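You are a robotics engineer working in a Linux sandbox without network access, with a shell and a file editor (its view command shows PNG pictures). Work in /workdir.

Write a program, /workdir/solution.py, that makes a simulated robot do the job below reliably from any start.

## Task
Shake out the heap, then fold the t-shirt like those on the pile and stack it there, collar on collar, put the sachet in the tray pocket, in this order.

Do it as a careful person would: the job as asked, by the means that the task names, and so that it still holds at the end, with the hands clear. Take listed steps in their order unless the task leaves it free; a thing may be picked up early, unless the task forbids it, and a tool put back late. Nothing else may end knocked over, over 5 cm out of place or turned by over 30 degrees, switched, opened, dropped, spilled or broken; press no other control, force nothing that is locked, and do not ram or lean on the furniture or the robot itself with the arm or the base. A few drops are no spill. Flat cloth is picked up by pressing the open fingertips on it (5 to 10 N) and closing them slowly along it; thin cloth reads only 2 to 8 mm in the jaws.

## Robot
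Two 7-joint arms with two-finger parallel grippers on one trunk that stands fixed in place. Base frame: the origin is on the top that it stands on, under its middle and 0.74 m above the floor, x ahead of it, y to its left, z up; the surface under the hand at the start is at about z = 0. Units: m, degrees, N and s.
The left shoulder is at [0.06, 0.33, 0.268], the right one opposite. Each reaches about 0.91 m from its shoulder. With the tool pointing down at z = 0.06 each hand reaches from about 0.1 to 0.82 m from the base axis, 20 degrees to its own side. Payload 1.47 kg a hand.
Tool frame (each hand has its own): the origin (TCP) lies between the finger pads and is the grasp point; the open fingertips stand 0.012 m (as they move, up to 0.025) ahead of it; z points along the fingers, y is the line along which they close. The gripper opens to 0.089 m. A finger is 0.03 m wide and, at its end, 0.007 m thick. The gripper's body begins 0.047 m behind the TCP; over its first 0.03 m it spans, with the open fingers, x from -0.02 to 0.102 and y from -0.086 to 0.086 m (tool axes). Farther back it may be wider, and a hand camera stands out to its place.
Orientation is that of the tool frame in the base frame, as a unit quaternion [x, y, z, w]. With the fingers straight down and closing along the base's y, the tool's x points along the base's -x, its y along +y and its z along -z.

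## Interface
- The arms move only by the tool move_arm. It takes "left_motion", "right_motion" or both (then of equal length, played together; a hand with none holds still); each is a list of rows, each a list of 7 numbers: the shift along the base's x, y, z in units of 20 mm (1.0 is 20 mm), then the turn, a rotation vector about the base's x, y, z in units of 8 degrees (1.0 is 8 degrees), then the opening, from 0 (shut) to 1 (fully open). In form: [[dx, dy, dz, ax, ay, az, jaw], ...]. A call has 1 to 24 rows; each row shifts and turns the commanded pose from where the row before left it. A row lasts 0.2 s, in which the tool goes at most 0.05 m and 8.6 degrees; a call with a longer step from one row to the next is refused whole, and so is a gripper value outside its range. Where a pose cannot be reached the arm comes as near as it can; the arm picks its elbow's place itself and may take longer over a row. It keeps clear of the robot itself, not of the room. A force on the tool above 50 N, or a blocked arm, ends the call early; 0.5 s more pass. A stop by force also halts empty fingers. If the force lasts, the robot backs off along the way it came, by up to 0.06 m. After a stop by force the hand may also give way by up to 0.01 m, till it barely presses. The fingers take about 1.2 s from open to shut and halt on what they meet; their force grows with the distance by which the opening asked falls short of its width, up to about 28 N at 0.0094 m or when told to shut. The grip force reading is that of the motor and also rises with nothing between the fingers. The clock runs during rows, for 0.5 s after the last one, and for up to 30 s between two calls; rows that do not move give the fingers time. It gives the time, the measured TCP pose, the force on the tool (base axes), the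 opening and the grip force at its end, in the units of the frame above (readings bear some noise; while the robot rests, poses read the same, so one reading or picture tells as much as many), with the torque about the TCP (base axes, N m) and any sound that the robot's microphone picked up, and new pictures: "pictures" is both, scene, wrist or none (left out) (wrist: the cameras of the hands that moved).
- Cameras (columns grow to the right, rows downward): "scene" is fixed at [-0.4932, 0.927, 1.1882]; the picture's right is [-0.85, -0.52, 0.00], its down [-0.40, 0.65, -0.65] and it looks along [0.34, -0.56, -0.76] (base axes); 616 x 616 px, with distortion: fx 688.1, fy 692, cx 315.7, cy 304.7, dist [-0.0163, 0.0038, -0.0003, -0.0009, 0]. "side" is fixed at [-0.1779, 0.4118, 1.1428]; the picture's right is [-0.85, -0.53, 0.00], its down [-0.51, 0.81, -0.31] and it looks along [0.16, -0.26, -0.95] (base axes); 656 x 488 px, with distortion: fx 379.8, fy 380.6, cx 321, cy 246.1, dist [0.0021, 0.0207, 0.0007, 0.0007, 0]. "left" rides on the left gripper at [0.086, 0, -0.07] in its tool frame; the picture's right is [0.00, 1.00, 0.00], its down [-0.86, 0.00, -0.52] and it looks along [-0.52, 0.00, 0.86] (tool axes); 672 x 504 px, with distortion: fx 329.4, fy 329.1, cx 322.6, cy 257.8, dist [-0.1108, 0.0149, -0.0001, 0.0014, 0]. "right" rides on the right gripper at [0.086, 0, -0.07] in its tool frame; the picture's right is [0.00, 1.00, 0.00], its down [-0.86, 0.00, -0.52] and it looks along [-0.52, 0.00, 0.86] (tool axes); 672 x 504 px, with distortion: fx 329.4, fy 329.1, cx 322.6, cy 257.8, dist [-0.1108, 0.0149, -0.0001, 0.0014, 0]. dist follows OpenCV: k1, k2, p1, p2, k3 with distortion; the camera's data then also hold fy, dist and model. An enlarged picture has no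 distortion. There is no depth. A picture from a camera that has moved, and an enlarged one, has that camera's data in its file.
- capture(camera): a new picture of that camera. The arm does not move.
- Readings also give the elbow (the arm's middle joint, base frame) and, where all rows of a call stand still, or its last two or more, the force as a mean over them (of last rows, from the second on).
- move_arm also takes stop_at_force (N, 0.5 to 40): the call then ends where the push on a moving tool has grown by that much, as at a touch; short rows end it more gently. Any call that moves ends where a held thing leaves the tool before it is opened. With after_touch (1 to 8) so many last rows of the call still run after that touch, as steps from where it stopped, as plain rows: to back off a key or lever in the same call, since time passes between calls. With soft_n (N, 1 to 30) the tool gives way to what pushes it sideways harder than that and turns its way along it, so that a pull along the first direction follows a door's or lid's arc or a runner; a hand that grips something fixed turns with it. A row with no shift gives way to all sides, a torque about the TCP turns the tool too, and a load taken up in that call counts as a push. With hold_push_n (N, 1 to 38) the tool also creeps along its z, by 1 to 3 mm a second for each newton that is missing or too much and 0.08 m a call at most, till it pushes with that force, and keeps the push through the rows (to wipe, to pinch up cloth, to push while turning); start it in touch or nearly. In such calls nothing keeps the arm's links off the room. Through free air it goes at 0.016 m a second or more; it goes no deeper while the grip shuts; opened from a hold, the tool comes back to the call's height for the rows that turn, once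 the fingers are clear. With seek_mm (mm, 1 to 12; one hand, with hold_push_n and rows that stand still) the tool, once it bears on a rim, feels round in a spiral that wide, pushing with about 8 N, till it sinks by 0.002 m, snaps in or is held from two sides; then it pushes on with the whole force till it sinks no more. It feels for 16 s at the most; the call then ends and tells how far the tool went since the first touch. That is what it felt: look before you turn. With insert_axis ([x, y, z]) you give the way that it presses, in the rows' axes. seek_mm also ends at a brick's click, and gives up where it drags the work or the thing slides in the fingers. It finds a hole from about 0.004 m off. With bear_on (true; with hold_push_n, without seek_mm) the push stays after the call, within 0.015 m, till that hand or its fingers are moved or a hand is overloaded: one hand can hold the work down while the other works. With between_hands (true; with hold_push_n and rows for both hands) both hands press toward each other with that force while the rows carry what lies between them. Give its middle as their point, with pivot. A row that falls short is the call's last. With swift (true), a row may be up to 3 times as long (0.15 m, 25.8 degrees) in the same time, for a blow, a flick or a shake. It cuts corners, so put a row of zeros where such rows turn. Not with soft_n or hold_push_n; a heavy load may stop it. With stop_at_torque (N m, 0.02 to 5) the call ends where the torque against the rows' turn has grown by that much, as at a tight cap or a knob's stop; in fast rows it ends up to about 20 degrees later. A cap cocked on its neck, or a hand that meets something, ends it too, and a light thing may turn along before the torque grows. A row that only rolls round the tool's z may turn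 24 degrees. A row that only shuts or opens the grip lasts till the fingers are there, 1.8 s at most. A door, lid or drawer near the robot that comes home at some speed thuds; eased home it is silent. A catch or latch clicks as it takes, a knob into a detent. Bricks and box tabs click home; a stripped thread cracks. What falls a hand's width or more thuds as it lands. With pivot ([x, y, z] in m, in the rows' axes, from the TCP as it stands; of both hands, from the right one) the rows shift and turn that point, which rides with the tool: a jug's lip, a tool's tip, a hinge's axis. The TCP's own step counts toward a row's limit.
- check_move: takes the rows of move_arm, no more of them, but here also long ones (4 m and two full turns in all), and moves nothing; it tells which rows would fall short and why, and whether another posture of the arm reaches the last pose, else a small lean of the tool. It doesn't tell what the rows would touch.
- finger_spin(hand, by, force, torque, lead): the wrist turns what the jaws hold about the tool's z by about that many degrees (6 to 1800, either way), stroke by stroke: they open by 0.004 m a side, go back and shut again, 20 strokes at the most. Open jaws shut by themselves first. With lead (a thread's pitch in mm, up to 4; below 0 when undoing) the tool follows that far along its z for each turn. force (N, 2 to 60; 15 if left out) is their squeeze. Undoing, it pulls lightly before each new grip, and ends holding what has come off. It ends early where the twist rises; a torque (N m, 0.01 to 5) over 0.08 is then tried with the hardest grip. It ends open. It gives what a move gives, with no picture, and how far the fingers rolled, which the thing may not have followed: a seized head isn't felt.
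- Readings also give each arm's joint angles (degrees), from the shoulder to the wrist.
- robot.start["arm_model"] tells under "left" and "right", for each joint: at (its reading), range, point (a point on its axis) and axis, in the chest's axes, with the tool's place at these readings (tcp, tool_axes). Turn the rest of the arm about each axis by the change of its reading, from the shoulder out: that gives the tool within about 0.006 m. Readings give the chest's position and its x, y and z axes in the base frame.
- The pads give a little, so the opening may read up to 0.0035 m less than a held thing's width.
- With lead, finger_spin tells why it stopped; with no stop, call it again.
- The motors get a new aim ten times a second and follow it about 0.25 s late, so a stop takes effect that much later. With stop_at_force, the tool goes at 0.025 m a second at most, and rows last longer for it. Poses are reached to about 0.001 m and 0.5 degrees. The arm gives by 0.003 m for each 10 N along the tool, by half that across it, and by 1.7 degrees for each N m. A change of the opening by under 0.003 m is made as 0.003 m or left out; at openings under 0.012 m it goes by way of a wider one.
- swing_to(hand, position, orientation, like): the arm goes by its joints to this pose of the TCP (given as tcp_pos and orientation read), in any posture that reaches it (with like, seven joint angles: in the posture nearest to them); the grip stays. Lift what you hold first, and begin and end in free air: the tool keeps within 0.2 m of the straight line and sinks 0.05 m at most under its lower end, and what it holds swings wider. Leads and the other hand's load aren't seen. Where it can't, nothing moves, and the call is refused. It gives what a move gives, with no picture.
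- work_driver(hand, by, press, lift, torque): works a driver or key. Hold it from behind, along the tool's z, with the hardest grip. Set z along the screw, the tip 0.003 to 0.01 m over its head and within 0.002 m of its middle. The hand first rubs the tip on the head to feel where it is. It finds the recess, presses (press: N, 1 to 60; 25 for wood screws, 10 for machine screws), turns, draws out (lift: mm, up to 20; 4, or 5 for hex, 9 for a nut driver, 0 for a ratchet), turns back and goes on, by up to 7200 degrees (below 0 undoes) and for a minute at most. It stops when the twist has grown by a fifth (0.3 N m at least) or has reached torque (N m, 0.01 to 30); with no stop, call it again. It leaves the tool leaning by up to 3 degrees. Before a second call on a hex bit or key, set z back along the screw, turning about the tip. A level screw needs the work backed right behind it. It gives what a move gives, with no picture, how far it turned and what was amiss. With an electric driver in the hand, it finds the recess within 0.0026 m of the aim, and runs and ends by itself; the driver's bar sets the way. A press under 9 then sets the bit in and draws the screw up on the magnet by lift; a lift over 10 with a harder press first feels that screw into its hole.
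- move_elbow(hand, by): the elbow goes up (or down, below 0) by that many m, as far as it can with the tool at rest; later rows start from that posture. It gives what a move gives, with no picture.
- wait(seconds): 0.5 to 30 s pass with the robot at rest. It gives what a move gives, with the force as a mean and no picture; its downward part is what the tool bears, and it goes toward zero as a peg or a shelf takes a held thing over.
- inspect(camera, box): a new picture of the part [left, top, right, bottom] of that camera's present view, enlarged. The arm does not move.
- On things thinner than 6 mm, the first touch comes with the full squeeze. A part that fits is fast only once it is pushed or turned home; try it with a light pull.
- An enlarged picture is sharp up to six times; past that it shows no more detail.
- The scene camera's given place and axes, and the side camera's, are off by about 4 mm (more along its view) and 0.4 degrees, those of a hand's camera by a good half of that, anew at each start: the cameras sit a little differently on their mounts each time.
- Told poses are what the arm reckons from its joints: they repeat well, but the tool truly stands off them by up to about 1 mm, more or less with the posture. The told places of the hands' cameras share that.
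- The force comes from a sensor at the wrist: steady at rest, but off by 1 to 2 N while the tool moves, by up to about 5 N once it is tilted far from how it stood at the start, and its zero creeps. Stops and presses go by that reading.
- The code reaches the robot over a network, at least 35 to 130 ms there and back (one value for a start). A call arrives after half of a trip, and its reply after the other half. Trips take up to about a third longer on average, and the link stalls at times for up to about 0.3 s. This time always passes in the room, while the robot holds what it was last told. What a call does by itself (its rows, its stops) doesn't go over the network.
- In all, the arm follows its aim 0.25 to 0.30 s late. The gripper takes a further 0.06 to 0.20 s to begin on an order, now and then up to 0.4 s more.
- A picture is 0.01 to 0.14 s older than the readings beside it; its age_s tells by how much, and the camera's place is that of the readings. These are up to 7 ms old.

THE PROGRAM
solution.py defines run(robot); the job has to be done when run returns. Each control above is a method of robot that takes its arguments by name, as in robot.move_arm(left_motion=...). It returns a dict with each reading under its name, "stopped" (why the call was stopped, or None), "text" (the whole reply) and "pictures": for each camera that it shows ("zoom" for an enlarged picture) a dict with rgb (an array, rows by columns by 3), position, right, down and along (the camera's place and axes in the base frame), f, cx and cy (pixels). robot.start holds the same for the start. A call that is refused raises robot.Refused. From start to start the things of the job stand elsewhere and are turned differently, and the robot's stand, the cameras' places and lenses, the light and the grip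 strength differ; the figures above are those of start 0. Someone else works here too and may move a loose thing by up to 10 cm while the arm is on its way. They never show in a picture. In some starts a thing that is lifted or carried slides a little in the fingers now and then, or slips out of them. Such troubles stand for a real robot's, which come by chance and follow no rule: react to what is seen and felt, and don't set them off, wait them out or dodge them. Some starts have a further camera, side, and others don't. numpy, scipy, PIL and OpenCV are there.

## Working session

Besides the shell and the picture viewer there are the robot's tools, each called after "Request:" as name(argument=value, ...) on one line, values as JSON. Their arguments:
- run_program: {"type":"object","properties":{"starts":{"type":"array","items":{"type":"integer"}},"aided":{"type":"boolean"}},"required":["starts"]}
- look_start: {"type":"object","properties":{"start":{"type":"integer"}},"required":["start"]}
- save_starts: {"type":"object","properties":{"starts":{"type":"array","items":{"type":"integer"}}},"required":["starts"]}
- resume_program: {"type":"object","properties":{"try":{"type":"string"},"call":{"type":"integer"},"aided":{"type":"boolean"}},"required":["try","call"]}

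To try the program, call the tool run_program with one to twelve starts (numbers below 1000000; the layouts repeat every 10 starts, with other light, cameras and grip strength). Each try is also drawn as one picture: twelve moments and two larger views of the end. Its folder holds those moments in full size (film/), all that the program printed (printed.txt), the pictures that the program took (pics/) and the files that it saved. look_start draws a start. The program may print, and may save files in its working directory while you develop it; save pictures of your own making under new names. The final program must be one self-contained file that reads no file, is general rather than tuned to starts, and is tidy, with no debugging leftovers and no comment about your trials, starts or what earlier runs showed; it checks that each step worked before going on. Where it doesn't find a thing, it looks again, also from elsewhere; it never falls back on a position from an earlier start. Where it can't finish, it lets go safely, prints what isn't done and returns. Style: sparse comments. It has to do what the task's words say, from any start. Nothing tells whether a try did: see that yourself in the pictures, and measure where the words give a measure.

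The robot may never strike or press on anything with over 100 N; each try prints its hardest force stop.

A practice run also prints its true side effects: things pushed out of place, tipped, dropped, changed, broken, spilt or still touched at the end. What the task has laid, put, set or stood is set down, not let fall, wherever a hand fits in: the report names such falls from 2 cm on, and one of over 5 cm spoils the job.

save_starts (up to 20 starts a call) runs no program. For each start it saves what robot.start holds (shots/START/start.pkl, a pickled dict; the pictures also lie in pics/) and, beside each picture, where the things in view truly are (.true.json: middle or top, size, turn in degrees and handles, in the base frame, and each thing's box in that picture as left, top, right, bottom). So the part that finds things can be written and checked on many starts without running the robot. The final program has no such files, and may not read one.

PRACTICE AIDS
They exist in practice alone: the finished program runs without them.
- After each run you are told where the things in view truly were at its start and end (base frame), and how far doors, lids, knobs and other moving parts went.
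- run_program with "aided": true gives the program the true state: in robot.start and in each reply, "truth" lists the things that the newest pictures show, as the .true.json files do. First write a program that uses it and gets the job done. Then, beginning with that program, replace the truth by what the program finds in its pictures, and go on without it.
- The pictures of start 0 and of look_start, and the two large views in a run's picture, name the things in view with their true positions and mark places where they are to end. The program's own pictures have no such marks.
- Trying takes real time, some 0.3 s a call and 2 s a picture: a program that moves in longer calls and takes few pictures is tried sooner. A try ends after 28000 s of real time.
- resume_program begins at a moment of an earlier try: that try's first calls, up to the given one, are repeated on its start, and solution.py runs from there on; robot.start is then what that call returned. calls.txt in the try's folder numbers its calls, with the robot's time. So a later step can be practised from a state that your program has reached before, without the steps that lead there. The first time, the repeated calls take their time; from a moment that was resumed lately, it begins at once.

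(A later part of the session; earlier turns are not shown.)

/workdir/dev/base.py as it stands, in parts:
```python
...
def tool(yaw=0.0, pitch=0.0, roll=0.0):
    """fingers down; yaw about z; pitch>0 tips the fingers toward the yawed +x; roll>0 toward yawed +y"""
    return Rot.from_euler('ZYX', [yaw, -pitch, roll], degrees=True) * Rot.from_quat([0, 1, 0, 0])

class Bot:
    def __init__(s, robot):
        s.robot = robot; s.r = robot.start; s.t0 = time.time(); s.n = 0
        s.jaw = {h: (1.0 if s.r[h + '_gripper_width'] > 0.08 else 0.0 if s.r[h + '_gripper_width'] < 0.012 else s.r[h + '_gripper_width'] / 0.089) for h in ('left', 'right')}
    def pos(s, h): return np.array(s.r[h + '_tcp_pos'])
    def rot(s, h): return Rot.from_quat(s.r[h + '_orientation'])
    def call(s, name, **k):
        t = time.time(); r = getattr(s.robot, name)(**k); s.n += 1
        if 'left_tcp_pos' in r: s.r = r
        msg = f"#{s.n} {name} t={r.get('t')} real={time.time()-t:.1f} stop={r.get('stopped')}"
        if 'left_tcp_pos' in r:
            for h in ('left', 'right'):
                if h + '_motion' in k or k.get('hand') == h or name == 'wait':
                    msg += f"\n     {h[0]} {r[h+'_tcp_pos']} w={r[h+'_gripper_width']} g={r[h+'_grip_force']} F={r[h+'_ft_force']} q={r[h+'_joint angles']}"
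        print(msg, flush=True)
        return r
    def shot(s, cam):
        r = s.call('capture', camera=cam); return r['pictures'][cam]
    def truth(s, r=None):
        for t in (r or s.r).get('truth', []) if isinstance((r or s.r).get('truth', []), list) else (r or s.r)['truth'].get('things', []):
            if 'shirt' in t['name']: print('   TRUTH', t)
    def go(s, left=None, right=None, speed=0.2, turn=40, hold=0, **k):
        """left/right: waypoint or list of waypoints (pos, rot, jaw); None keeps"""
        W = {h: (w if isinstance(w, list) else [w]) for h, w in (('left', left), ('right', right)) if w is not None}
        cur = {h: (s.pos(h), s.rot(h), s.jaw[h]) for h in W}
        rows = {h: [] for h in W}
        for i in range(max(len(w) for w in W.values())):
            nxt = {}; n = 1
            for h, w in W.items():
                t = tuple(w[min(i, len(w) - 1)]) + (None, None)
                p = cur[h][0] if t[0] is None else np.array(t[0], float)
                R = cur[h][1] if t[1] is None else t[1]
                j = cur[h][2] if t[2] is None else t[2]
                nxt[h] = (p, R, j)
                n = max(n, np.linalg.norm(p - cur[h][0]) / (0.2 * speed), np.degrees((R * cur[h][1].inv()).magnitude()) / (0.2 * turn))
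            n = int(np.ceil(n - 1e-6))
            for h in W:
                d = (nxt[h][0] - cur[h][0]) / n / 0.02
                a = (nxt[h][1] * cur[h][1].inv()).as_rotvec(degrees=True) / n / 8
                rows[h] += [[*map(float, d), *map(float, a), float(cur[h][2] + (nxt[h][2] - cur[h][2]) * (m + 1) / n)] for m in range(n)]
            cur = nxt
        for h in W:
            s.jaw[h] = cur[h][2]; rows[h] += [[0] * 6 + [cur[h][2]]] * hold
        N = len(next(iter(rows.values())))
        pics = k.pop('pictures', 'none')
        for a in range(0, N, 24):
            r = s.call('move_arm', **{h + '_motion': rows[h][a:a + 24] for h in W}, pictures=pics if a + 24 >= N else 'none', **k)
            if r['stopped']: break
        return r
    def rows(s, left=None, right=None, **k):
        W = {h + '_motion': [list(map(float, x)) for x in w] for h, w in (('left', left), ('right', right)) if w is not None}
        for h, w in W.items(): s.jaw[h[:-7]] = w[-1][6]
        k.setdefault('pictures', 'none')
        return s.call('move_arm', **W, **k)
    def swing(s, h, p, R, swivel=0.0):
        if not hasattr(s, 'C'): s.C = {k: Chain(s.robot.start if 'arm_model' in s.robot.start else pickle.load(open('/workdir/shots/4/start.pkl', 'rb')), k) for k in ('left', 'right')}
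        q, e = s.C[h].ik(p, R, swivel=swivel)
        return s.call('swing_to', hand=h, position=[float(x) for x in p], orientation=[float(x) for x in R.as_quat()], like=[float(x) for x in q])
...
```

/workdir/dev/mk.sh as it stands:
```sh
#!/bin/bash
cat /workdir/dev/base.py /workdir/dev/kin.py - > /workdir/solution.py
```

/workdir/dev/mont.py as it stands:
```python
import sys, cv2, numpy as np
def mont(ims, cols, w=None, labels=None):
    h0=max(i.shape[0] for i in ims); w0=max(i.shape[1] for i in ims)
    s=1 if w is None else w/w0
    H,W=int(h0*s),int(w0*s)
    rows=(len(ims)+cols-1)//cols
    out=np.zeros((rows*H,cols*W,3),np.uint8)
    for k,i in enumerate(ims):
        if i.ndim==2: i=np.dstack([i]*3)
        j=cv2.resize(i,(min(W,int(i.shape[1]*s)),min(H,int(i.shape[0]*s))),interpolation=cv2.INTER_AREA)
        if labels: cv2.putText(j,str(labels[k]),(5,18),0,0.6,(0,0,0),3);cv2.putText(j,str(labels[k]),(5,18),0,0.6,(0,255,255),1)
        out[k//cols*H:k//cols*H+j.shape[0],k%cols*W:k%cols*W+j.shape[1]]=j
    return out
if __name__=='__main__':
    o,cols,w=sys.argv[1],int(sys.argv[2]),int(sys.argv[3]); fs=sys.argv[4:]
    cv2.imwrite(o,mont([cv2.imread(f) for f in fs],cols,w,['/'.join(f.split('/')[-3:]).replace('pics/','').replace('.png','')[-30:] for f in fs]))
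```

View /workdir/view/a.jpg

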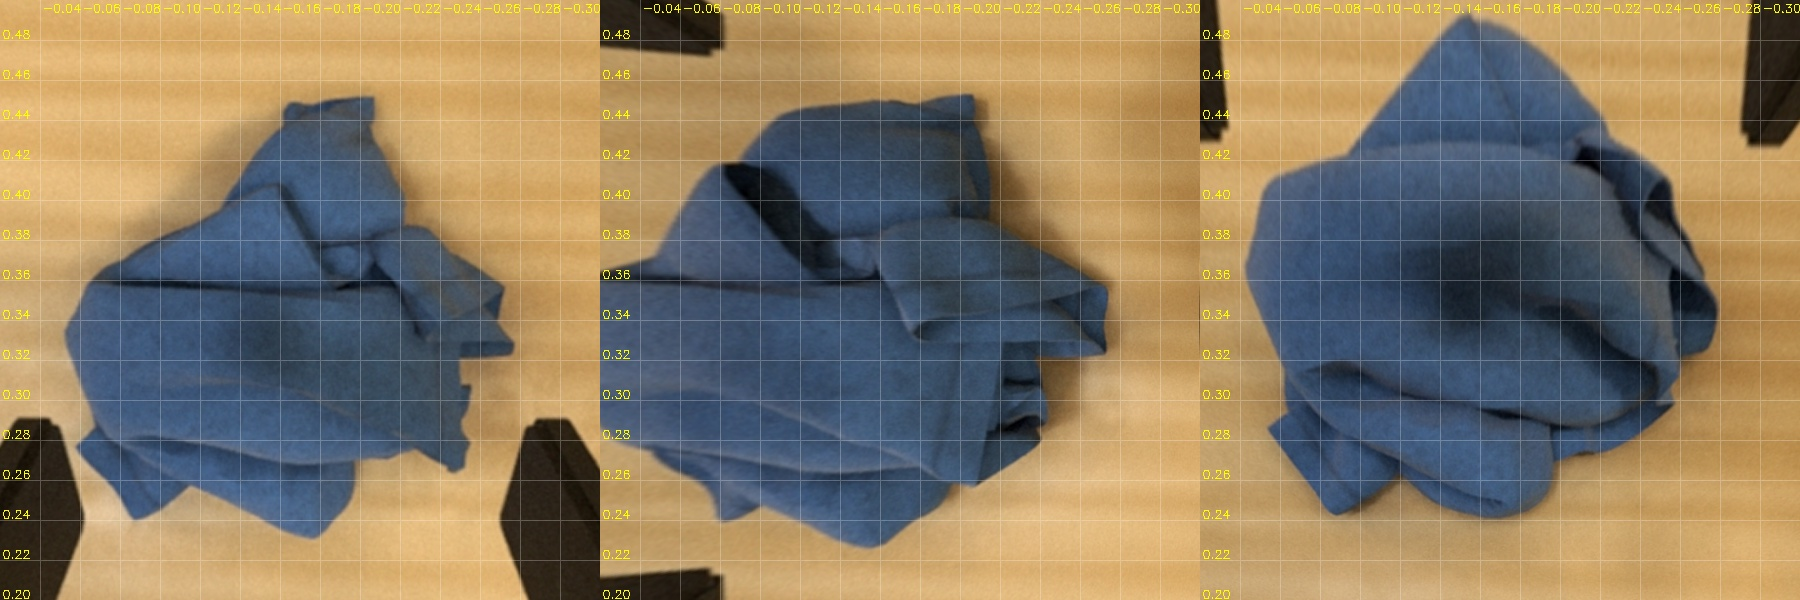

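```bash
cd /workdir; cat >> dev/base.py <<'E'
    def pinch(s, hands, push=6, jaw=0.5):
        s.rows(**{h: [[0, 0, 0, 0, 0, 0, jaw]] * 2 + [[0, 0, 0, 0, 0, 0, j] for j in np.linspace(jaw, 0, 5)[1:]] for h in hands}, hold_push_n=push, pictures='wrist')
E
dev/mk.sh <<'E'

def run(robot):
    b = Bot(robot); T0 = time.time(); print('wall', T0)
    A = np.array([0.264, -0.079]); B = np.array([0.345, -0.258])
    two = robot.start['left_tcp_pos'][0] < 0.4
    b.swing('right', [0.36, -0.28, 0.22], tool(150))
    b.swing('left', [0.30, 0.05, 0.22], tool(217))
    if two:
        b.go(left=[([*A, 0.1], tool(217), 0.55), ([*A, 0.028],)], right=[([*B, 0.1], tool(165), 0.55), ([*B, 0.03],)])
        b.pinch(['left', 'right'], jaw=0.55)
        b.go(left=[([0.27, -0.06, 0.15], tool(200)), ([0.26, 0.19, 0.48], tool(180))], right=[([0.33, -0.27, 0.15], tool(170)), ([0.26, -0.17, 0.48], tool(180))], speed=0.24, pictures='both'); b.truth()
        for k in range(2):
            r = [[0, 0, -5, 0, 0, 0, 0], [0, 0, 5, 0, 0, 0, 0]] * 2
        b.rows(left=r, right=r, swift=True, pictures='scene'); b.truth(); b.shot('side')
        b.go(left=([0.26, 0.32, 0.48],), right=([0.26, -0.30, 0.48],), speed=0.05, stop_at_force=3, pictures='both'); b.truth(); b.shot('side')
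        yl, yr = b.pos('left')[1] - 0.005, b.pos('right')[1] + 0.005
        b.go(left=[([0.24, yl, 0.36],), ([0.56, yl, 0.04],)], right=[([0.24, yr, 0.36],), ([0.56, yr, 0.04],)], speed=0.24, pictures='scene'); b.truth()
        b.go(left=[(None, None, 0.5), (None, None, 0.5), ([0.5, 0.3, 0.33], tool(180), 1)], right=[(None, None, 0.5), (None, None, 0.5), ([0.5, -0.2, 0.33], tool(180), 1)], speed=0.24, pictures='both'); b.truth(); b.shot('side')
    else:
        b.go(left=[([*A, 0.1], tool(217), 0.55), ([*A, 0.028],)], right=[([0.3, -0.3, 0.3], tool(150))])
        b.pinch(['left'], jaw=0.55)
        b.go(left=[([0.27, -0.08, 0.25], tool(200)), ([0.26, 0.0, 0.53], tool(180))], speed=0.24, pictures='both'); b.truth()
        r = [[0, 0, -5, 0, 0, 0, 0], [0, 0, 5, 0, 0, 0, 0]] * 2
        b.rows(left=r, swift=True, pictures='scene'); b.truth(); b.shot('side')
        b.go(left=[([0.28, -0.1, 0.5],), ([0.42, 0.1, 0.25],), ([0.45, 0.35, 0.04],)], speed=0.24, pictures='scene'); b.truth()
        b.go(left=[(None, None, 0.5), (None, None, 0.5), ([0.45, 0.3, 0.33], tool(180), 1)], right=[(), (), ([0.45, -0.1, 0.33], tool(180), 1)], speed=0.24, pictures='both'); b.truth(); b.shot('side')
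    b.call('wait', seconds=1); b.call('wait', seconds=1); b.call('wait', seconds=1)
    print('wall', time.time(), time.time() - T0)
E
```

```text
(no output)
```

Request:
run_program(starts=[4,14], aided=true)

```text
start 4: the program ran to its end; ended at 39 s after 15 calls; force stops 0; side effects: none; picture: runs/004_start4/film.png
truly, at the start (base frame, m): blue t-shirt middle [0.336, -0.162, 0.028], its own corners (two of the hem, then the upper outer ends) [[0.272, -0.146, 0.002], [0.304, -0.233, 0.002], [0.335, -0.259, 0.001], [0.289, -0.081, 0.001]], the middle of its top edge [0.436, -0.179, 0.002], 20% lying open; sachet middle [0.11, -0.163, 0.011], turned -64.0 degrees; tray pocket top [-0.014, 0.571, 0.008], turned 93.0 degrees; crank wheel middle [0.434, 0.2, 0.775], turned -90.0 degrees; lid board middle [0.519, 0.135, 0.746], turned -90.0 degrees
truly, at the end (base frame, m): blue t-shirt middle [0.48, 0.015, 0.007], its own corners (two of the hem, then the upper outer ends) [[0.304, 0.188, 0.002], [0.294, -0.129, 0.006], [0.553, -0.229, 0.007], [0.566, 0.22, 0.001]], the middle of its top edge [0.47, 0.004, 0.002], 67% lying open; sachet middle [0.11, -0.163, 0.011], turned -64.0 degrees; tray pocket top [-0.014, 0.571, 0.008], turned 93.0 degrees; crank wheel middle [0.434, 0.2, 0.775], turned -90.0 degrees; lid board middle [0.519, 0.135, 0.746], turned -90.0 degrees
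, 4.1, 107.2, 2.5, 111.2, 24.6]
   TRUTH {'name': 'blue t-shirt', 'centre': [0.252, 0.024, 0.37], 'corners': [[0.225, 0.241, 0.419], [0.232, -0.221, 0.451], [0.28, -0.221, 0.463], [0.286, 0.244, 0.47]], 'top_z': 0.472, 'own_corners': [[0.244, 0.189, 0.196], [0.236, -0.103, 0.183], [0.247, -0.221, 0.45], [0.27, 0.242, 0.433]], 'lies_open': 0.17, 'neck': [0.277, 0.0, 0.339]}
#9 capture t=None real=1.4 stop=None
#10 move_arm t=30.1 real=32.3 stop=None
     l [0.5609, 0.2358, 0.0409] w=0.0031 g=3.7 F=[-0.1, -1.8, 0.0] q=[42.0, 27.9, -32.2, 118.5, 22.1, 39.5, -4.8]
     r [0.5599, -0.214, 0.0405] w=0.0037 g=9.6 F=[-0.1, 2.0, 0.1] q=[13.6, 24.4, -0.5, 118.3, -0.1, 37.5, 13.0]
   TRUTH {'name': 'blue t-shirt', 'centre': [0.478, 0.02, 0.009], 'corners': [[0.299, 0.187, 0.002], [0.294, -0.128, 0.006], [0.581, -0.216, 0.025], [0.588, 0.239, 0.033]], 'top_z': 0.035, 'own_corners': [[0.299, 0.187, 0.002], [0.294, -0.128, 0.006], [0.548, -0.215, 0.012], [0.566, 0.233, 0.002]], 'lies_open': 0.66, 'neck': [0.471, 0.006, 0.004]}
#11 move_arm t=33.8 real=28.0 stop=None
     l [0.4996, 0.3005, 0.3293] w=0.0884 g=0.0 F=[-0.2, 0.0, -0.1] q=[50.7, -10.7, -42.4, 108.6, -7.6, 79.3, 10.0]
     r [0.4998, -0.2016, 0.3285] w=0.0884 g=0.0 F=[0.3, 0.2, 0.3] q=[15.1, -4.4, 1.1, 105.3, 0.2, 78.8, 16.0]
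   TRUTH {'name': 'blue t-shirt', 'centre': [0.48, 0.015, 0.007], 'corners': [[0.304, 0.188, 0.002], [0.294, -0.129, 0.006], [0.582, -0.224, 0.008], [0.594, 0.231, 0.015]], 'top_z': 0.031, 'own_corners': [[0.304, 0.188, 0.002], [0.294, -0.129, 0.006], [0.553, -0.229, 0.007], [0.566, 0.22, 0.001]], 'lies_open': 0.67, 'neck': [0.47, 0.004, 0.002]}
#12 capture t=None real=1.1 stop=None
#13 wait t=35.6 real=1.9 stop=None
     l [0.4995, 0.3004, 0.3292] w=0.0884 g=0.0 F=[-0.3, 0.1, -0.1] q=[50.7, -10.7, -42.4, 108.6, -7.6, 79.3, 10.0]
     r [0.4997, -0.2015, 0.3286] w=0.0884 g=0.0 F=[0.2, 0.3, 0.3] q=[15.1, -4.4, 1.1, 105.4, 0.2, 78.8, 16.0]
#14 wait t=37.2 real=1.9 stop=None
     l [0.4995, 0.3004, 0.3292] w=0.0884 g=0.0 F=[-0.1, 0.0, 0.0] q=[50.7, -10.7, -42.4, 108.6, -7.6, 79.3, 10.0]
     r [0.4997, -0.2015, 0.3286] w=0.0884 g=0.0 F=[0.3, 0.1, 0.3] q=[15.1, -4.4, 1.1, 105.4, 0.2, 78.8, 16.0]
#15 wait t=38.7 real=1.3 stop=None
     l [0.4995, 0.3004, 0.3292] w=0.0884 g=0.0 F=[-0.1, 0.0, 0.0] q=[50.7, -10.7, -42.4, 108.6, -7.6, 79.3, 10.0]
     r [0.4997, -0.2015, 0.3286] w=0.0884 g=0.0 F=[0.4, 0.3, 0.3] q=[15.1, -4.4, 1.1, 105.4, 0.2, 78.8, 16.0]
wall 1798224595.4723868 257.6157133579254

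start 14: the program crashed; ended at 34 s after 8 calls; force stops 0; side effects: cookout tee is still touched; picture: runs/004_start14/film.png
truly, at the start (base frame, m): blue t-shirt middle [0.336, -0.162, 0.028], its own corners (two of the hem, then the upper outer ends) [[0.272, -0.146, 0.002], [0.304, -0.233, 0.002], [0.335, -0.259, 0.001], [0.289, -0.081, 0.001]], the middle of its top edge [0.436, -0.179, 0.002], 20% lying open; sachet middle [0.11, -0.163, 0.011], turned -64.0 degrees; tray pocket top [-0.015, 0.571, 0.008], turned 93.0 degrees
truly, at the end (base frame, m): blue t-shirt middle [0.37, 0.128, 0.013], its own corners (two of the hem, then the upper outer ends) [[0.426, 0.103, 0.002], [0.247, -0.056, 0.01], [0.264, -0.012, 0.001], [0.464, 0.344, 0.001]], the middle of its top edge [0.448, 0.1, 0.011], 39% lying open; sachet middle [0.11, -0.163, 0.011], turned -64.0 degrees; tray pocket top [-0.015, 0.571, 0.008], turned 93.0 degrees; folded t-shirt middle [0.152, 0.577, 0.039], turned -86.0 degrees; folded t-shirt middle [0.161, 0.581, 0.018], turned -88.0 degrees; linen tray middle [0.11, 0.577, 0.013], turned -87.0 degrees
113.7, 58.0]
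   TRUTH {'name': 'blue t-shirt', 'centre': [0.258, -0.001, 0.257], 'corners': [[0.195, 0.032, 0.078], [0.269, -0.095, 0.127], [0.342, -0.045, 0.301], [0.281, 0.086, 0.187]], 'top_z': 0.52, 'own_corners': [[0.331, -0.012, 0.223], [0.201, 0.009, 0.044], [0.235, 0.007, 0.039], [0.276, 0.015, 0.489]], 'lies_open': 0.11, 'neck': [0.335, -0.033, 0.25]}
#6 move_arm t=28.6 real=10.5 stop=None
     l [0.2596, 0.0025, 0.5268] w=0.0022 g=4.2 F=[0.0, -0.1, -0.9] q=[52.2, -5.6, 5.8, 71.8, 0.5, 113.5, 58.2]
   TRUTH {'name': 'blue t-shirt', 'centre': [0.259, 0.002, 0.255], 'corners': [[0.18, -0.015, 0.078], [0.316, -0.059, 0.118], [0.328, 0.03, 0.218], [0.221, 0.076, 0.173]], 'top_z': 0.521, 'own_corners': [[0.328, 0.03, 0.218], [0.202, -0.02, 0.048], [0.226, 0.004, 0.044], [0.274, 0.015, 0.49]], 'lies_open': 0.11, 'neck': [0.335, -0.012, 0.247]}
#7 capture t=None real=1.5 stop=None
#8 move_arm t=33.7 real=34.7 stop=None
     l [0.4502, 0.349, 0.04] w=0.0022 g=4.5 F=[0.0, -0.1, -0.1] q=[24.3, 7.4, -26.2, 145.4, 6.2, 28.2, -7.2]
   TRUTH {'name': 'blue t-shirt', 'centre': [0.37, 0.128, 0.013], 'corners': [[0.247, -0.056, 0.01], [0.399, -0.029, 0.009], [0.483, 0.343, 0.019], [0.427, 0.348, 0.011]], 'top_z': 0.037, 'own_corners': [[0.426, 0.103, 0.002], [0.247, -0.056, 0.01], [0.264, -0.012, 0.001], [0.464, 0.344, 0.001]], 'lies_open': 0.39, 'neck': [0.448, 0.1, 0.011]}
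   TRUTH {'name': 'folded t-shirt', 'centre': [0.152, 0.577, 0.039], 'size': [0.189, 0.229, 0.021], 'yaw': -86.0, 'tilt': 0, 'foot_top_z': [0.029, 0.05]}
   TRUTH {'name': 'folded t-shirt', 'centre': [0.161, 0.581, 0.018], 'size': [0.189, 0.229, 0.021], 'yaw': -88.0, 'tilt': 0, 'foot_top_z': [0.006, 0.03]}
Traceback (most recent call last):
  File "solution.py", line 131, in run
    b.go(left=[(None, None, 0.5), (None, None, 0.5), ([0.45, 0.3, 0.33], tool(180), 1)], right=[(), (), ([0.45, -0.1, 0.33], tool(180), 1)], speed=0.24, pictures='both'); b.truth(); b.shot('side')
    ~~~~^^^^^^^^^^^^^^^^^^^^^^^^^^^^^^^^^^^^^^^^^^^^^^^^^^^^^^^^^^^^^^^^^^^^^^^^^^^^^^^^^^^^^^^^^^^^^^^^^^^^^^^^^^^^^^^^^^^^^^^^^^^^^^^^^^^^^^^^^^^^^^^^^^^^^^^^^^^^^^^^^
  File "solution.py", line 41, in go
    j = cur[h][2] if t[2] is None else t[2]
                     ~^^^
IndexError: tuple index out of range
```

```bash
cd /workdir; ls runs; for r in runs/004*; do grep -v "folded t-shirt" $r/printed.txt | cut -c1-330 | sed "s/'corners.*'top_z'/top_z/"; done; grep -h wall runs/00[45]*/printed.txt
```

```text
002_start4
003_start4
004_start14
004_start4
wall 1798224340.2915158
#1 swing_to t=4.3 real=4.6 stop=None
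     r [0.3602, -0.2797, 0.2198] w=0.0888 g=0.0 F=[0.0, -0.1, 0.2] q=[9.5, -32.7, 0.0, 148.1, 0.1, 64.7, 39.2]
#2 swing_to t=9.8 real=5.9 stop=None
     l [0.2998, 0.0505, 0.2203] w=0.0888 g=0.1 F=[0.2, 0.1, -0.2] q=[48.7, -19.0, 0.7, 137.5, 0.2, 61.5, 86.0]
#3 move_arm t=11.8 real=9.0 stop=None
     l [0.264, -0.0815, 0.0302] w=0.0492 g=0.9 F=[0.0, -0.2, 5.3] q=[57.7, 17.9, 5.8, 131.3, -4.0, 30.5, 103.9]
     r [0.2998, -0.3001, 0.2996] w=0.0888 g=0.1 F=[0.1, -0.1, 0.0] q=[8.3, -48.1, -0.6, 143.7, -0.7, 84.3, 38.2]
#4 move_arm t=23.9 real=103.1 stop=None
     l [0.2646, -0.0819, 0.0273] w=0.003 g=5.8 F=[0.1, -1.4, 6.0] q=[57.5, 18.5, 5.9, 131.2, -3.9, 30.2, 103.6]
#5 move_arm t=27.0 real=28.7 stop=None
     l [0.2598, 0.0026, 0.5263] w=0.0022 g=4.5 F=[0.0, 0.0, -0.6] q=[50.5, -5.4, 7.3, 71.7, 0.7, 113.7, 58.0]
   TRUTH {'name': 'blue t-shirt', 'centre': [0.258, -0.001, 0.257], top_z: 0.52, 'own_corners': [[0.331, -0.012, 0.223], [0.201, 0.009, 0.044], [0.235, 0.007, 0.039], [0.276, 0.015, 0.489]], 'lies_open': 0.11, 'neck': [0.
#6 move_arm t=28.6 real=10.5 stop=None
     l [0.2596, 0.0025, 0.5268] w=0.0022 g=4.2 F=[0.0, -0.1, -0.9] q=[52.2, -5.6, 5.8, 71.8, 0.5, 113.5, 58.2]
   TRUTH {'name': 'blue t-shirt', 'centre': [0.259, 0.002, 0.255], top_z: 0.521, 'own_corners': [[0.328, 0.03, 0.218], [0.202, -0.02, 0.048], [0.226, 0.004, 0.044], [0.274, 0.015, 0.49]], 'lies_open': 0.11, 'neck': [0.335, 
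#7 capture t=None real=1.5 stop=None
#8 move_arm t=33.7 real=34.7 stop=None
     l [0.4502, 0.349, 0.04] w=0.0022 g=4.5 F=[0.0, -0.1, -0.1] q=[24.3, 7.4, -26.2, 145.4, 6.2, 28.2, -7.2]
   TRUTH {'name': 'blue t-shirt', 'centre': [0.37, 0.128, 0.013], top_z: 0.037, 'own_corners': [[0.426, 0.103, 0.002], [0.247, -0.056, 0.01], [0.264, -0.012, 0.001], [0.464, 0.344, 0.001]], 'lies_open': 0.39, 'neck': [0.44
Traceback (most recent call last):
  File "solution.py", line 131, in run
    b.go(left=[(None, None, 0.5), (None, None, 0.5), ([0.45, 0.3, 0.33], tool(180), 1)], right=[(), (), ([0.45, -0.1, 0.33], tool(180), 1)], speed=0.24, pictures='both'); b.truth(); b.shot('side')
    ~~~~^^^^^^^^^^^^^^^^^^^^^^^^^^^^^^^^^^^^^^^^^^^^^^^^^^^^^^^^^^^^^^^^^^^^^^^^^^^^^^^^^^^^^^^^^^^^^^^^^^^^^^^^^^^^^^^^^^^^^^^^^^^^^^^^^^^^^^^^^^^^^^^^^^^^^^^^^^^^^^^^^
  File "solution.py", line 41, in go
    j = cur[h][2] if t[2] is None else t[2]
                     ~^^^
IndexError: tuple index out of range
wall 1798224337.8566737
#1 swing_to t=4.2 real=4.7 stop=None
     r [0.3598, -0.28, 0.2205] w=0.0887 g=0.1 F=[0.2, 0.3, 0.1] q=[9.6, -33.1, -0.2, 148.2, 0.1, 64.7, 39.3]
#2 swing_to t=9.4 real=5.4 stop=None
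     l [0.3004, 0.0498, 0.2197] w=0.0887 g=0.0 F=[0.1, 0.0, 0.0] q=[49.2, -18.7, 0.2, 137.3, 0.0, 61.5, 86.3]
#3 move_arm t=11.4 real=11.3 stop=None
     l [0.2634, -0.0804, 0.0304] w=0.0493 g=0.1 F=[-0.4, 0.3, 4.6] q=[57.3, 17.7, 6.1, 131.5, -3.4, 30.6, 103.3]
     r [0.3452, -0.2576, 0.0306] w=0.049 g=0.1 F=[0.3, -0.4, 3.3] q=[13.6, -6.7, 0.7, 164.4, 0.2, 22.6, 29.2]
#4 move_arm t=19.3 real=95.8 stop=None
     l [0.2646, -0.0811, 0.0279] w=0.0037 g=3.4 F=[0.3, -0.8, 7.1] q=[57.3, 18.2, 6.0, 131.7, -3.5, 29.6, 103.4]
     r [0.3462, -0.2577, 0.029] w=0.0041 g=10.6 F=[0.3, 0.5, 5.8] q=[13.6, -6.3, 0.7, 164.5, 0.3, 21.8, 29.2]
#5 move_arm t=22.3 real=32.5 stop=None
     l [0.2587, 0.1921, 0.4754] w=0.0031 g=2.9 F=[0.2, -0.4, -0.3] q=[50.8, -36.9, -7.8, 106.8, -5.4, 109.8, 42.3]
     r [0.2585, -0.1701, 0.4765] w=0.0037 g=9.2 F=[0.5, 0.3, -0.3] q=[20.1, -34.9, 10.1, 105.1, 5.7, 109.4, 30.1]
   TRUTH {'name': 'blue t-shirt', 'centre': [0.251, 0.013, 0.365], top_z: 0.47, 'own_corners': [[0.231, 0.083, 0.193], [0.254, -0.067, 0.275], [0.246, -0.171, 0.448], [0.27, 0.201, 0.434]], 'lies_open': 0.22, 'neck': [0.28
#6 move_arm t=23.9 real=15.0 stop=None
     l [0.259, 0.192, 0.4773] w=0.0031 g=3.5 F=[0.3, -0.4, -0.7] q=[51.4, -36.7, -8.0, 106.3, -5.7, 110.2, 42.7]
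     r [0.2586, -0.1708, 0.478] w=0.0037 g=8.9 F=[0.3, 0.4, -0.8] q=[21.3, -34.7, 9.3, 104.9, 5.3, 109.4, 30.7]
   TRUTH {'name': 'blue t-shirt', 'centre': [0.253, 0.023, 0.328], top_z: 0.472, 'own_corners': [[0.246, 0.198, 0.166], [0.26, -0.105, 0.136], [0.247, -0.172, 0.45], [0.272, 0.202, 0.436]], 'lies_open': 0.2, 'neck': [0.27,
#7 capture t=None real=1.6 stop=None
#8 move_arm t=26.9 real=23.4 stop=stopped in row 6 (right hand): the force on the tool changed by as much as was asked; the commanded pose now lies on the row's line, as far along as the tool got
     l [0.2588, 0.2408, 0.4772] w=0.0037 g=3.4 F=[0.1, -3.0, -0.3] q=[49.6, -41.5, -10.9, 108.1, -8.4, 112.8, 37.8]
     r [0.2591, -0.2193, 0.4788] w=0.0041 g=10.5 F=[0.2, 3.2, -0.5] q=[20.7, -38.4, 4.1, 107.2, 2.5, 111.2, 24.6]
   TRUTH {'name': 'blue t-shirt', 'centre': [0.252, 0.024, 0.37], top_z: 0.472, 'own_corners': [[0.244, 0.189, 0.196], [0.236, -0.103, 0.183], [0.247, -0.221, 0.45], [0.27, 0.242, 0.433]], 'lies_open': 0.17, 'neck': [0.277,
#9 capture t=None real=1.4 stop=None
#10 move_arm t=30.1 real=32.3 stop=None
     l [0.5609, 0.2358, 0.0409] w=0.0031 g=3.7 F=[-0.1, -1.8, 0.0] q=[42.0, 27.9, -32.2, 118.5, 22.1, 39.5, -4.8]
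     r [0.5599, -0.214, 0.0405] w=0.0037 g=9.6 F=[-0.1, 2.0, 0.1] q=[13.6, 24.4, -0.5, 118.3, -0.1, 37.5, 13.0]
   TRUTH {'name': 'blue t-shirt', 'centre': [0.478, 0.02, 0.009], top_z: 0.035, 'own_corners': [[0.299, 0.187, 0.002], [0.294, -0.128, 0.006], [0.548, -0.215, 0.012], [0.566, 0.233, 0.002]], 'lies_open': 0.66, 'neck': [0.
#11 move_arm t=33.8 real=28.0 stop=None
     l [0.4996, 0.3005, 0.3293] w=0.0884 g=0.0 F=[-0.2, 0.0, -0.1] q=[50.7, -10.7, -42.4, 108.6, -7.6, 79.3, 10.0]
     r [0.4998, -0.2016, 0.3285] w=0.0884 g=0.0 F=[0.3, 0.2, 0.3] q=[15.1, -4.4, 1.1, 105.3, 0.2, 78.8, 16.0]
   TRUTH {'name': 'blue t-shirt', 'centre': [0.48, 0.015, 0.007], top_z: 0.031, 'own_corners': [[0.304, 0.188, 0.002], [0.294, -0.129, 0.006], [0.553, -0.229, 0.007], [0.566, 0.22, 0.001]], 'lies_open': 0.67, 'neck': [0.4
#12 capture t=None real=1.1 stop=None
#13 wait t=35.6 real=1.9 stop=None
     l [0.4995, 0.3004, 0.3292] w=0.0884 g=0.0 F=[-0.3, 0.1, -0.1] q=[50.7, -10.7, -42.4, 108.6, -7.6, 79.3, 10.0]
     r [0.4997, -0.2015, 0.3286] w=0.0884 g=0.0 F=[0.2, 0.3, 0.3] q=[15.1, -4.4, 1.1, 105.4, 0.2, 78.8, 16.0]
#14 wait t=37.2 real=1.9 stop=None
     l [0.4995, 0.3004, 0.3292] w=0.0884 g=0.0 F=[-0.1, 0.0, 0.0] q=[50.7, -10.7, -42.4, 108.6, -7.6, 79.3, 10.0]
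     r [0.4997, -0.2015, 0.3286] w=0.0884 g=0.0 F=[0.3, 0.1, 0.3] q=[15.1, -4.4, 1.1, 105.4, 0.2, 78.8, 16.0]
#15 wait t=38.7 real=1.3 stop=None
     l [0.4995, 0.3004, 0.3292] w=0.0884 g=0.0 F=[-0.1, 0.0, 0.0] q=[50.7, -10.7, -42.4, 108.6, -7.6, 79.3, 10.0]
     r [0.4997, -0.2015, 0.3286] w=0.0884 g=0.0 F=[0.4, 0.3, 0.3] q=[15.1, -4.4, 1.1, 105.4, 0.2, 78.8, 16.0]
wall 1798224595.4723868 257.6157133579254
wall 1798224340.2915158
wall 1798224337.8566737
wall 1798224595.4723868 257.6157133579254
```

```bash
cd /workdir; R=runs/004_start4/pics; python3 dev/mont.py view/a.jpg 4 480 $(ls $R/*.png | tail -n +5)
```

```text
(no output)
```

View /workdir/view/a.jpg

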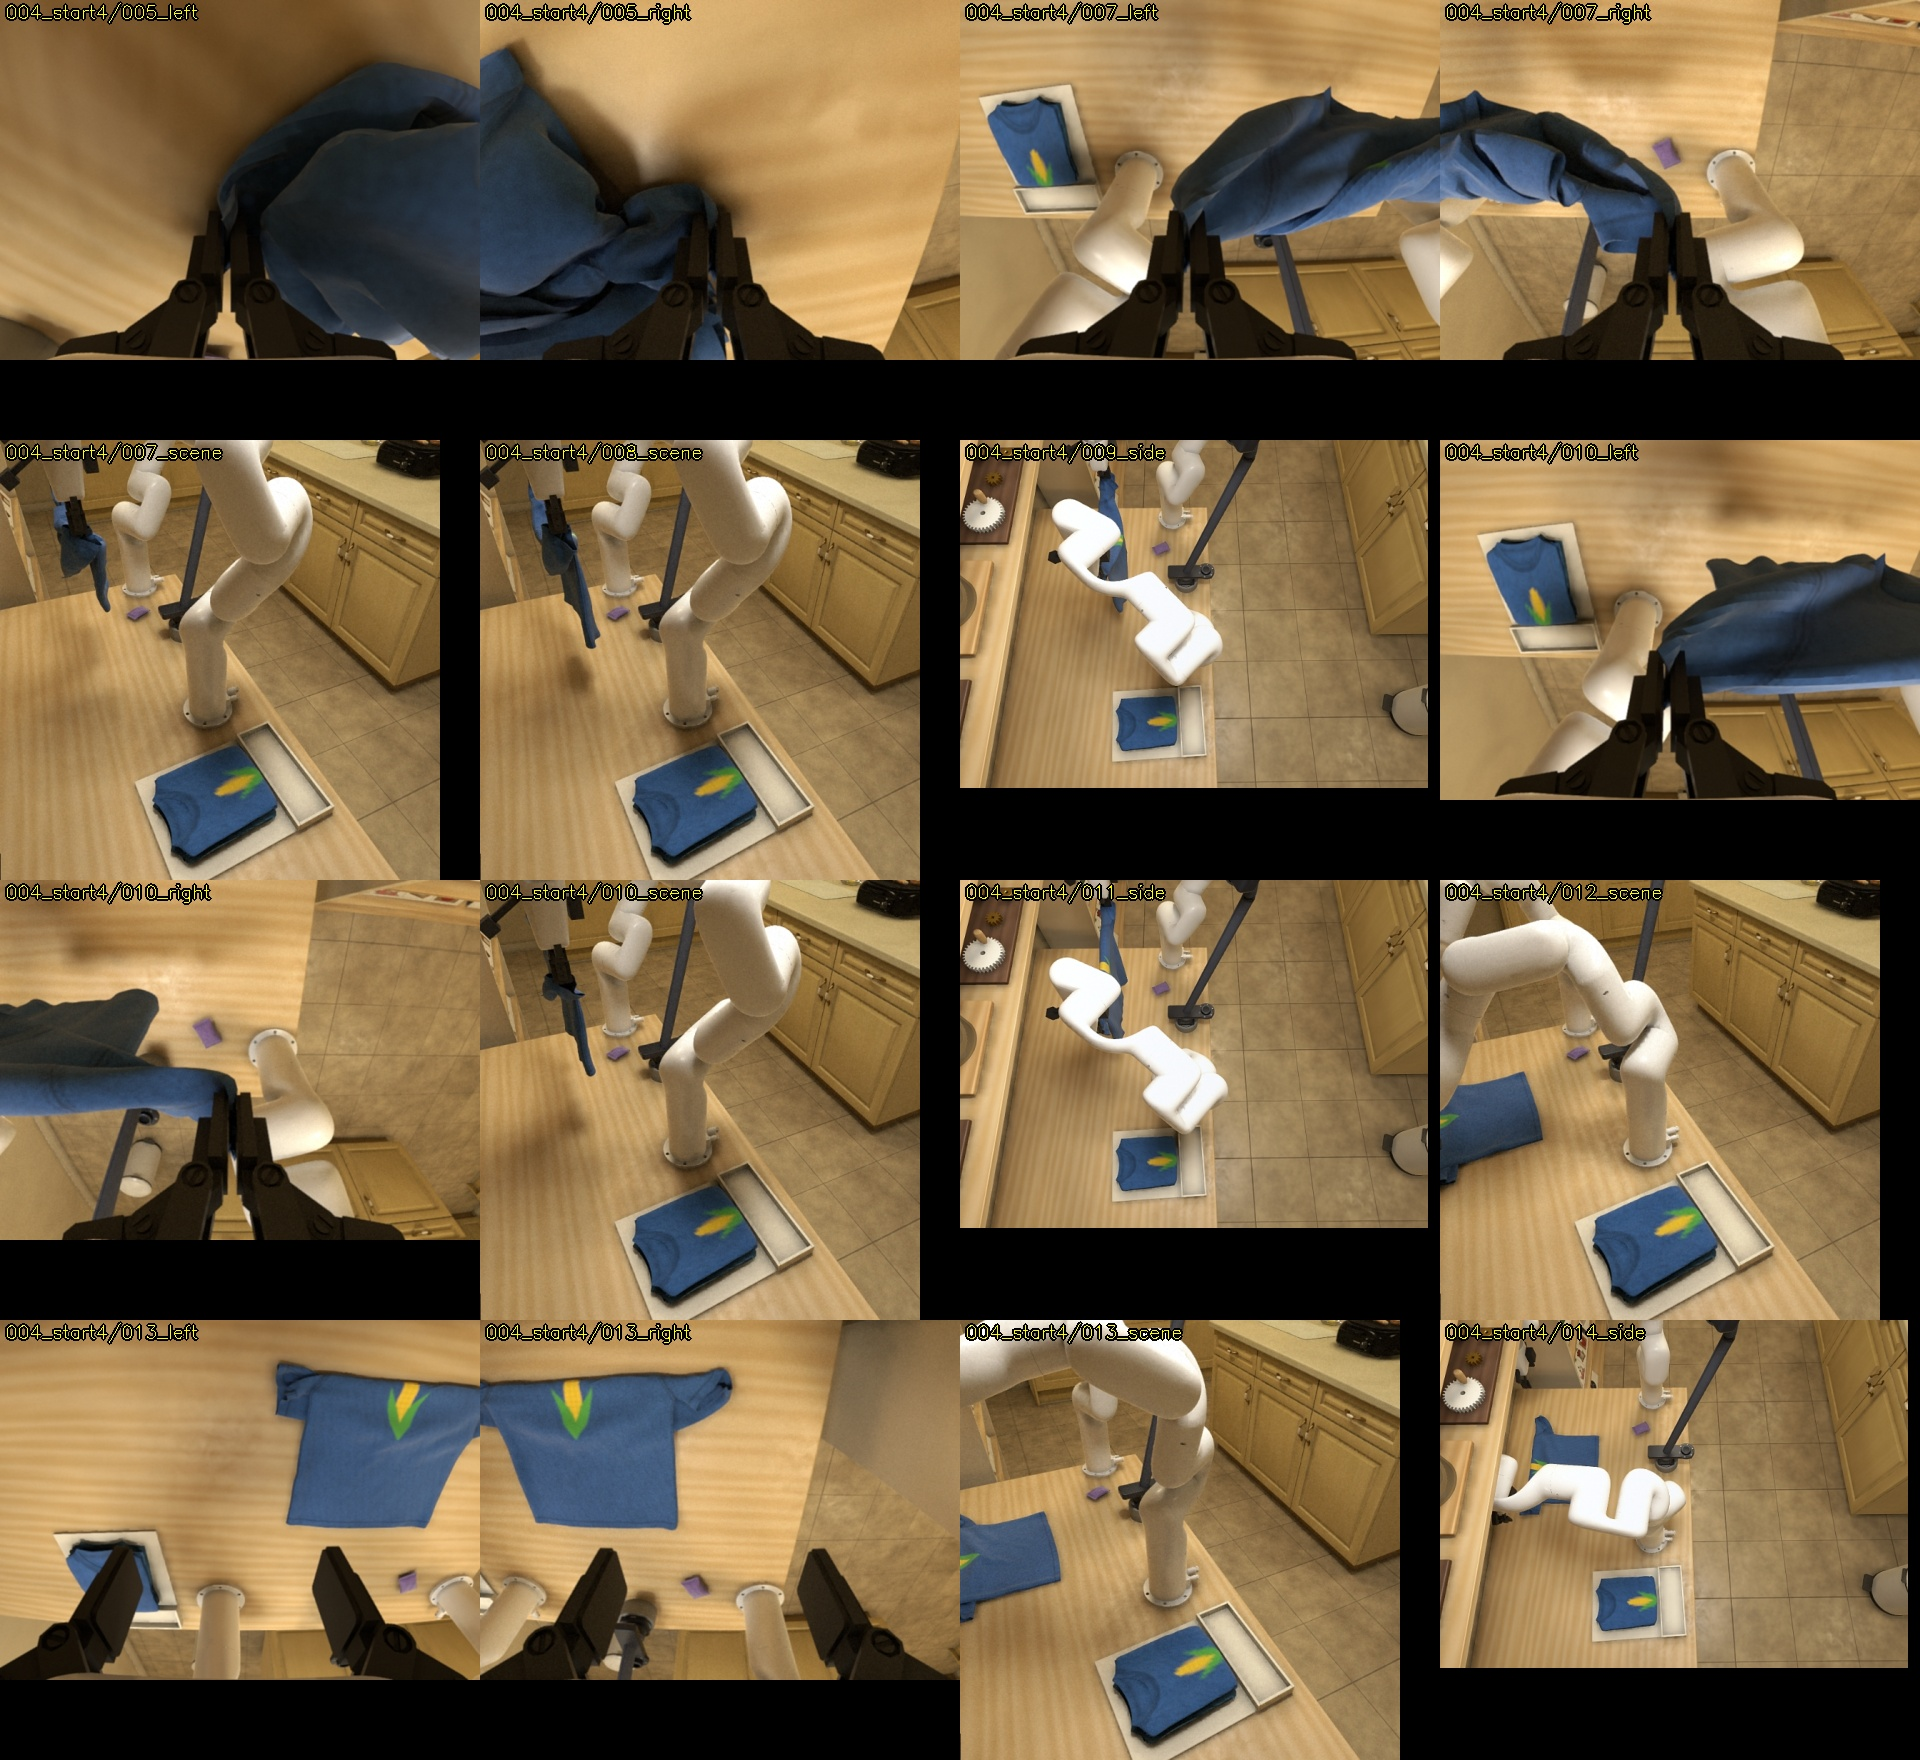

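```bash
cd /workdir; python3 - <<'E'
s=open('dev/base.py').read()
s=s.replace("        print(msg, flush=True)\n","        LOG(msg)\n").replace("tuple(w[min(i, len(w) - 1)]) + (None, None)","tuple(w[min(i, len(w) - 1)]) + (None, None, None)")
s=s.replace("if 'shirt' in t['name']: print('   TRUTH', t)","if 'own_corners' in t: LOG('   TRUTH', t['own_corners'], 'neck', t['neck'], 'open', t['lies_open'], 'top', t['top_z'])")
s=s.replace("class Bot:","def LOG(*a):\n    with open('log.txt', 'a') as f: print(*a, file=f)\n\nclass Bot:")
s=s.replace("stop={r.get('stopped')}","stop={str(r.get('stopped'))[:60]}")
i=s.index("    def pinch")
s=s[:i]+'''    def pinch(s, hands, push=6, n=6, pictures='none'):
        R = {}
        for h in hands:
            j = s.jaw[h]
            R[h] = [[0, 0, 0, 0, 0, 0, j]] * 2 + [[0, 0, 0, 0, 0, 0.02 * (-1) ** k, x] for k, x in enumerate(np.linspace(j, 0, n + 1)[1:])] + [[0] * 7]
        s.rows(**R, hold_push_n=push, pictures=pictures)
'''
open('dev/base.py','w').write(s)
E
dev/mk.sh <<'E'

def run(robot):
    b = Bot(robot)
    L = np.array([0.304, 0.188]); R = np.array([0.294, -0.129])
    gl = L + [0.012, -0.02]; gr = R + [0.012, 0.02]
    b.go(left=([*gl, 0.07], tool(268), 0.5), right=([*gr, 0.07], tool(88), 0.5), speed=0.24)
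    b.go(left=([*gl, 0.028],), right=([*gr, 0.028],), speed=0.1, pictures='wrist')
    b.pinch(['left', 'right'], pictures='wrist'); b.truth()
    w = 0.137
    b.go(left=[([0.33, 0.02 + w, 0.2], tool(270)), ([0.26, 0.01 + w, 0.52],)], right=[([0.33, 0.02 - w, 0.2], tool(90)), ([0.26, 0.01 - w, 0.52],)], speed=0.24, pictures='both'); b.truth()
    r = [[0, 0, -4, 0, 0, 0, 0], [0, 0, 4, 0, 0, 0, 0]] * 2
    b.rows(left=r, right=r, swift=True, pictures='both'); b.truth()
    P = [(0.2, 0.49), (0.24, 0.43), (0.32, 0.32), (0.6, 0.04)]
    b.go(left=[([x, 0.01 + w, z],) for x, z in P], right=[([x, 0.01 - w, z],) for x, z in P], speed=0.24, pictures='both'); b.truth()
    b.go(left=[(None, None, 0.4), ([0.6, 0.01 + w, 0.1],), ([0.47, 0.2, 0.33], tool(180), 1)], right=[(None, None, 0.4), ([0.6, 0.01 - w, 0.1],), ([0.47, -0.2, 0.33], tool(180), 1)], speed=0.24, pictures='both'); b.truth()
E
cat > dev/sh.py <<'E'
import sys,glob,os
sys.path.insert(0,'/workdir/dev')
from geo import *; from mont import mont
d=sorted(glob.glob('/workdir/runs/'+sys.argv[1]+'*'))[-1]
cols=int(sys.argv[2]); w=int(sys.argv[3]); pat=sys.argv[4] if len(sys.argv)>4 else ''
import re
fs=[f for f in sorted(glob.glob(d+'/pics/*.png')) if not os.path.basename(f).startswith('000') and re.search(pat,os.path.basename(f))]
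cv2.imwrite('/workdir/view/a.jpg',mont([cv2.imread(f) for f in fs],cols,w,[os.path.basename(f)[:-4] for f in fs]))
print(d,len(fs))
E
```

```text
(no output)
```

Request:
resume_program(try="004_start4", call=12, aided=true)

```text
start 4: the program ran to its end; ended at 54 s after 7 calls; force stops 0; side effects: none; picture: runs/005_start4/film.png
truly, at the start (base frame, m): blue t-shirt middle [0.336, -0.162, 0.028], its own corners (two of the hem, then the upper outer ends) [[0.272, -0.146, 0.002], [0.304, -0.233, 0.002], [0.335, -0.259, 0.001], [0.289, -0.081, 0.001]], the middle of its top edge [0.436, -0.179, 0.002], 20% lying open; sachet middle [0.11, -0.163, 0.011], turned -64.0 degrees; tray pocket top [-0.014, 0.571, 0.008], turned 93.0 degrees; crank wheel middle [0.434, 0.2, 0.775], turned -90.0 degrees; lid board middle [0.519, 0.135, 0.746], turned -90.0 degrees
truly, at the end (base frame, m): blue t-shirt middle [0.414, 0.002, 0.005], its own corners (two of the hem, then the upper outer ends) [[0.615, 0.163, 0.018], [0.629, -0.14, 0.017], [0.306, -0.229, 0.007], [0.31, 0.208, 0.001]], the middle of its top edge [0.211, -0.003, 0.002], 93% lying open; sachet middle [0.11, -0.163, 0.011], turned -64.0 degrees; tray pocket top [-0.014, 0.571, 0.008], turned 93.0 degrees; lid board middle [0.519, 0.135, 0.746], turned -90.0 degrees; crank wheel middle [0.434, 0.2, 0.775], turned -90.0 degrees
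```

```bash
cd /workdir; cat runs/005*/log.txt; python3 dev/sh.py 005 4 440
```

```text
#1 move_arm t=37.8 real=4.4 stop=None
     l [0.3156, 0.1685, 0.0698] w=0.0439 g=0.0 F=[0.1, 0.0, 0.1] q=[42.3, -14.6, -11.0, 162.1, -5.0, 32.4, 124.0]
     r [0.3063, -0.1086, 0.0703] w=0.0449 g=0.0 F=[0.1, 0.5, 0.0] q=[16.5, -9.6, 26.6, 156.1, 8.2, 33.1, 127.9]
#2 move_arm t=39.0 real=5.1 stop=None
     l [0.3162, 0.1682, 0.0281] w=0.0439 g=0.0 F=[0.1, 0.1, 0.1] q=[43.0, -4.8, -11.3, 162.9, -2.3, 21.9, 121.9]
     r [0.3061, -0.1079, 0.0285] w=0.0449 g=0.0 F=[-0.1, 0.2, 0.2] q=[14.4, 0.0, 27.6, 157.1, 0.5, 23.3, 134.1]
#3 move_arm t=41.9 real=31.7 stop=None
     l [0.3177, 0.1668, 0.0268] w=0.0037 g=28.3 F=[0.8, 0.8, 6.5] q=[42.8, -4.3, -11.0, 162.9, -2.5, 21.0, 122.7]
     r [0.3075, -0.1075, 0.0272] w=0.0031 g=28.2 F=[0.1, -0.2, 4.7] q=[14.4, 0.5, 27.5, 157.0, -1.0, 22.7, 135.4]
   TRUTH [[0.318, 0.186, 0.005], [0.306, -0.125, 0.01], [0.553, -0.228, 0.008], [0.566, 0.22, 0.001]] neck [0.47, 0.004, 0.002] open 0.66 top 0.028
#4 move_arm t=44.8 real=26.2 stop=None
     l [0.2586, 0.1484, 0.5172] w=0.0037 g=27.8 F=[0.1, -0.1, -0.4] q=[43.8, -26.9, -0.8, 92.6, -0.3, 114.6, 132.5]
     r [0.2585, -0.1278, 0.5173] w=0.0031 g=27.8 F=[0.2, 0.6, -0.2] q=[14.6, -26.7, 17.6, 90.8, 8.9, 114.9, 123.9]
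   TRUTH [[0.258, 0.168, 0.495], [0.257, -0.146, 0.5], [0.254, -0.164, 0.155], [0.27, 0.183, 0.161]] neck [0.247, -0.003, 0.093] open 0.14 top 0.512
#5 move_arm t=46.2 real=10.0 stop=None
     l [0.2586, 0.1487, 0.518] w=0.0037 g=27.8 F=[0.2, 0.0, -0.1] q=[42.9, -27.0, -0.3, 92.6, 0.0, 114.6, 132.1]
     r [0.2588, -0.1276, 0.5176] w=0.0031 g=28.3 F=[0.4, 0.2, -0.2] q=[15.1, -26.7, 17.3, 90.8, 8.7, 114.7, 124.1]
   TRUTH [[0.258, 0.168, 0.496], [0.258, -0.146, 0.5], [0.237, -0.156, 0.156], [0.24, 0.165, 0.157]] neck [0.25, 0.001, 0.089] open 0.12 top 0.512
#6 move_arm t=50.2 real=31.6 stop=None
     l [0.5997, 0.1464, 0.0396] w=0.0037 g=28.5 F=[0.0, -0.1, -0.2] q=[29.8, 34.1, -12.3, 103.3, 9.9, 44.0, 101.9]
     r [0.5994, -0.1274, 0.0394] w=0.0031 g=27.7 F=[0.0, 0.2, 0.1] q=[9.9, 35.0, 12.0, 101.8, -9.6, 44.6, 116.5]
   TRUTH [[0.599, 0.166, 0.018], [0.598, -0.145, 0.022], [0.306, -0.229, 0.008], [0.31, 0.208, 0.001]] neck [0.211, -0.003, 0.002] open 0.85 top 0.034
#7 move_arm t=54.4 real=15.5 stop=None
     l [0.4701, 0.2002, 0.3299] w=0.0884 g=0.0 F=[-0.2, -0.1, 0.0] q=[27.4, -10.0, -8.9, 110.8, -1.6, 78.7, 19.0]
     r [0.4699, -0.2001, 0.3306] w=0.0887 g=0.0 F=[0.2, 0.3, -0.2] q=[-1.1, -10.2, 16.8, 110.6, 3.2, 79.1, 14.5]
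   TRUTH [[0.615, 0.163, 0.018], [0.629, -0.14, 0.017], [0.306, -0.229, 0.007], [0.31, 0.208, 0.001]] neck [0.211, -0.003, 0.002] open 0.93 top 0.029
/workdir/runs/005_start4 17
```

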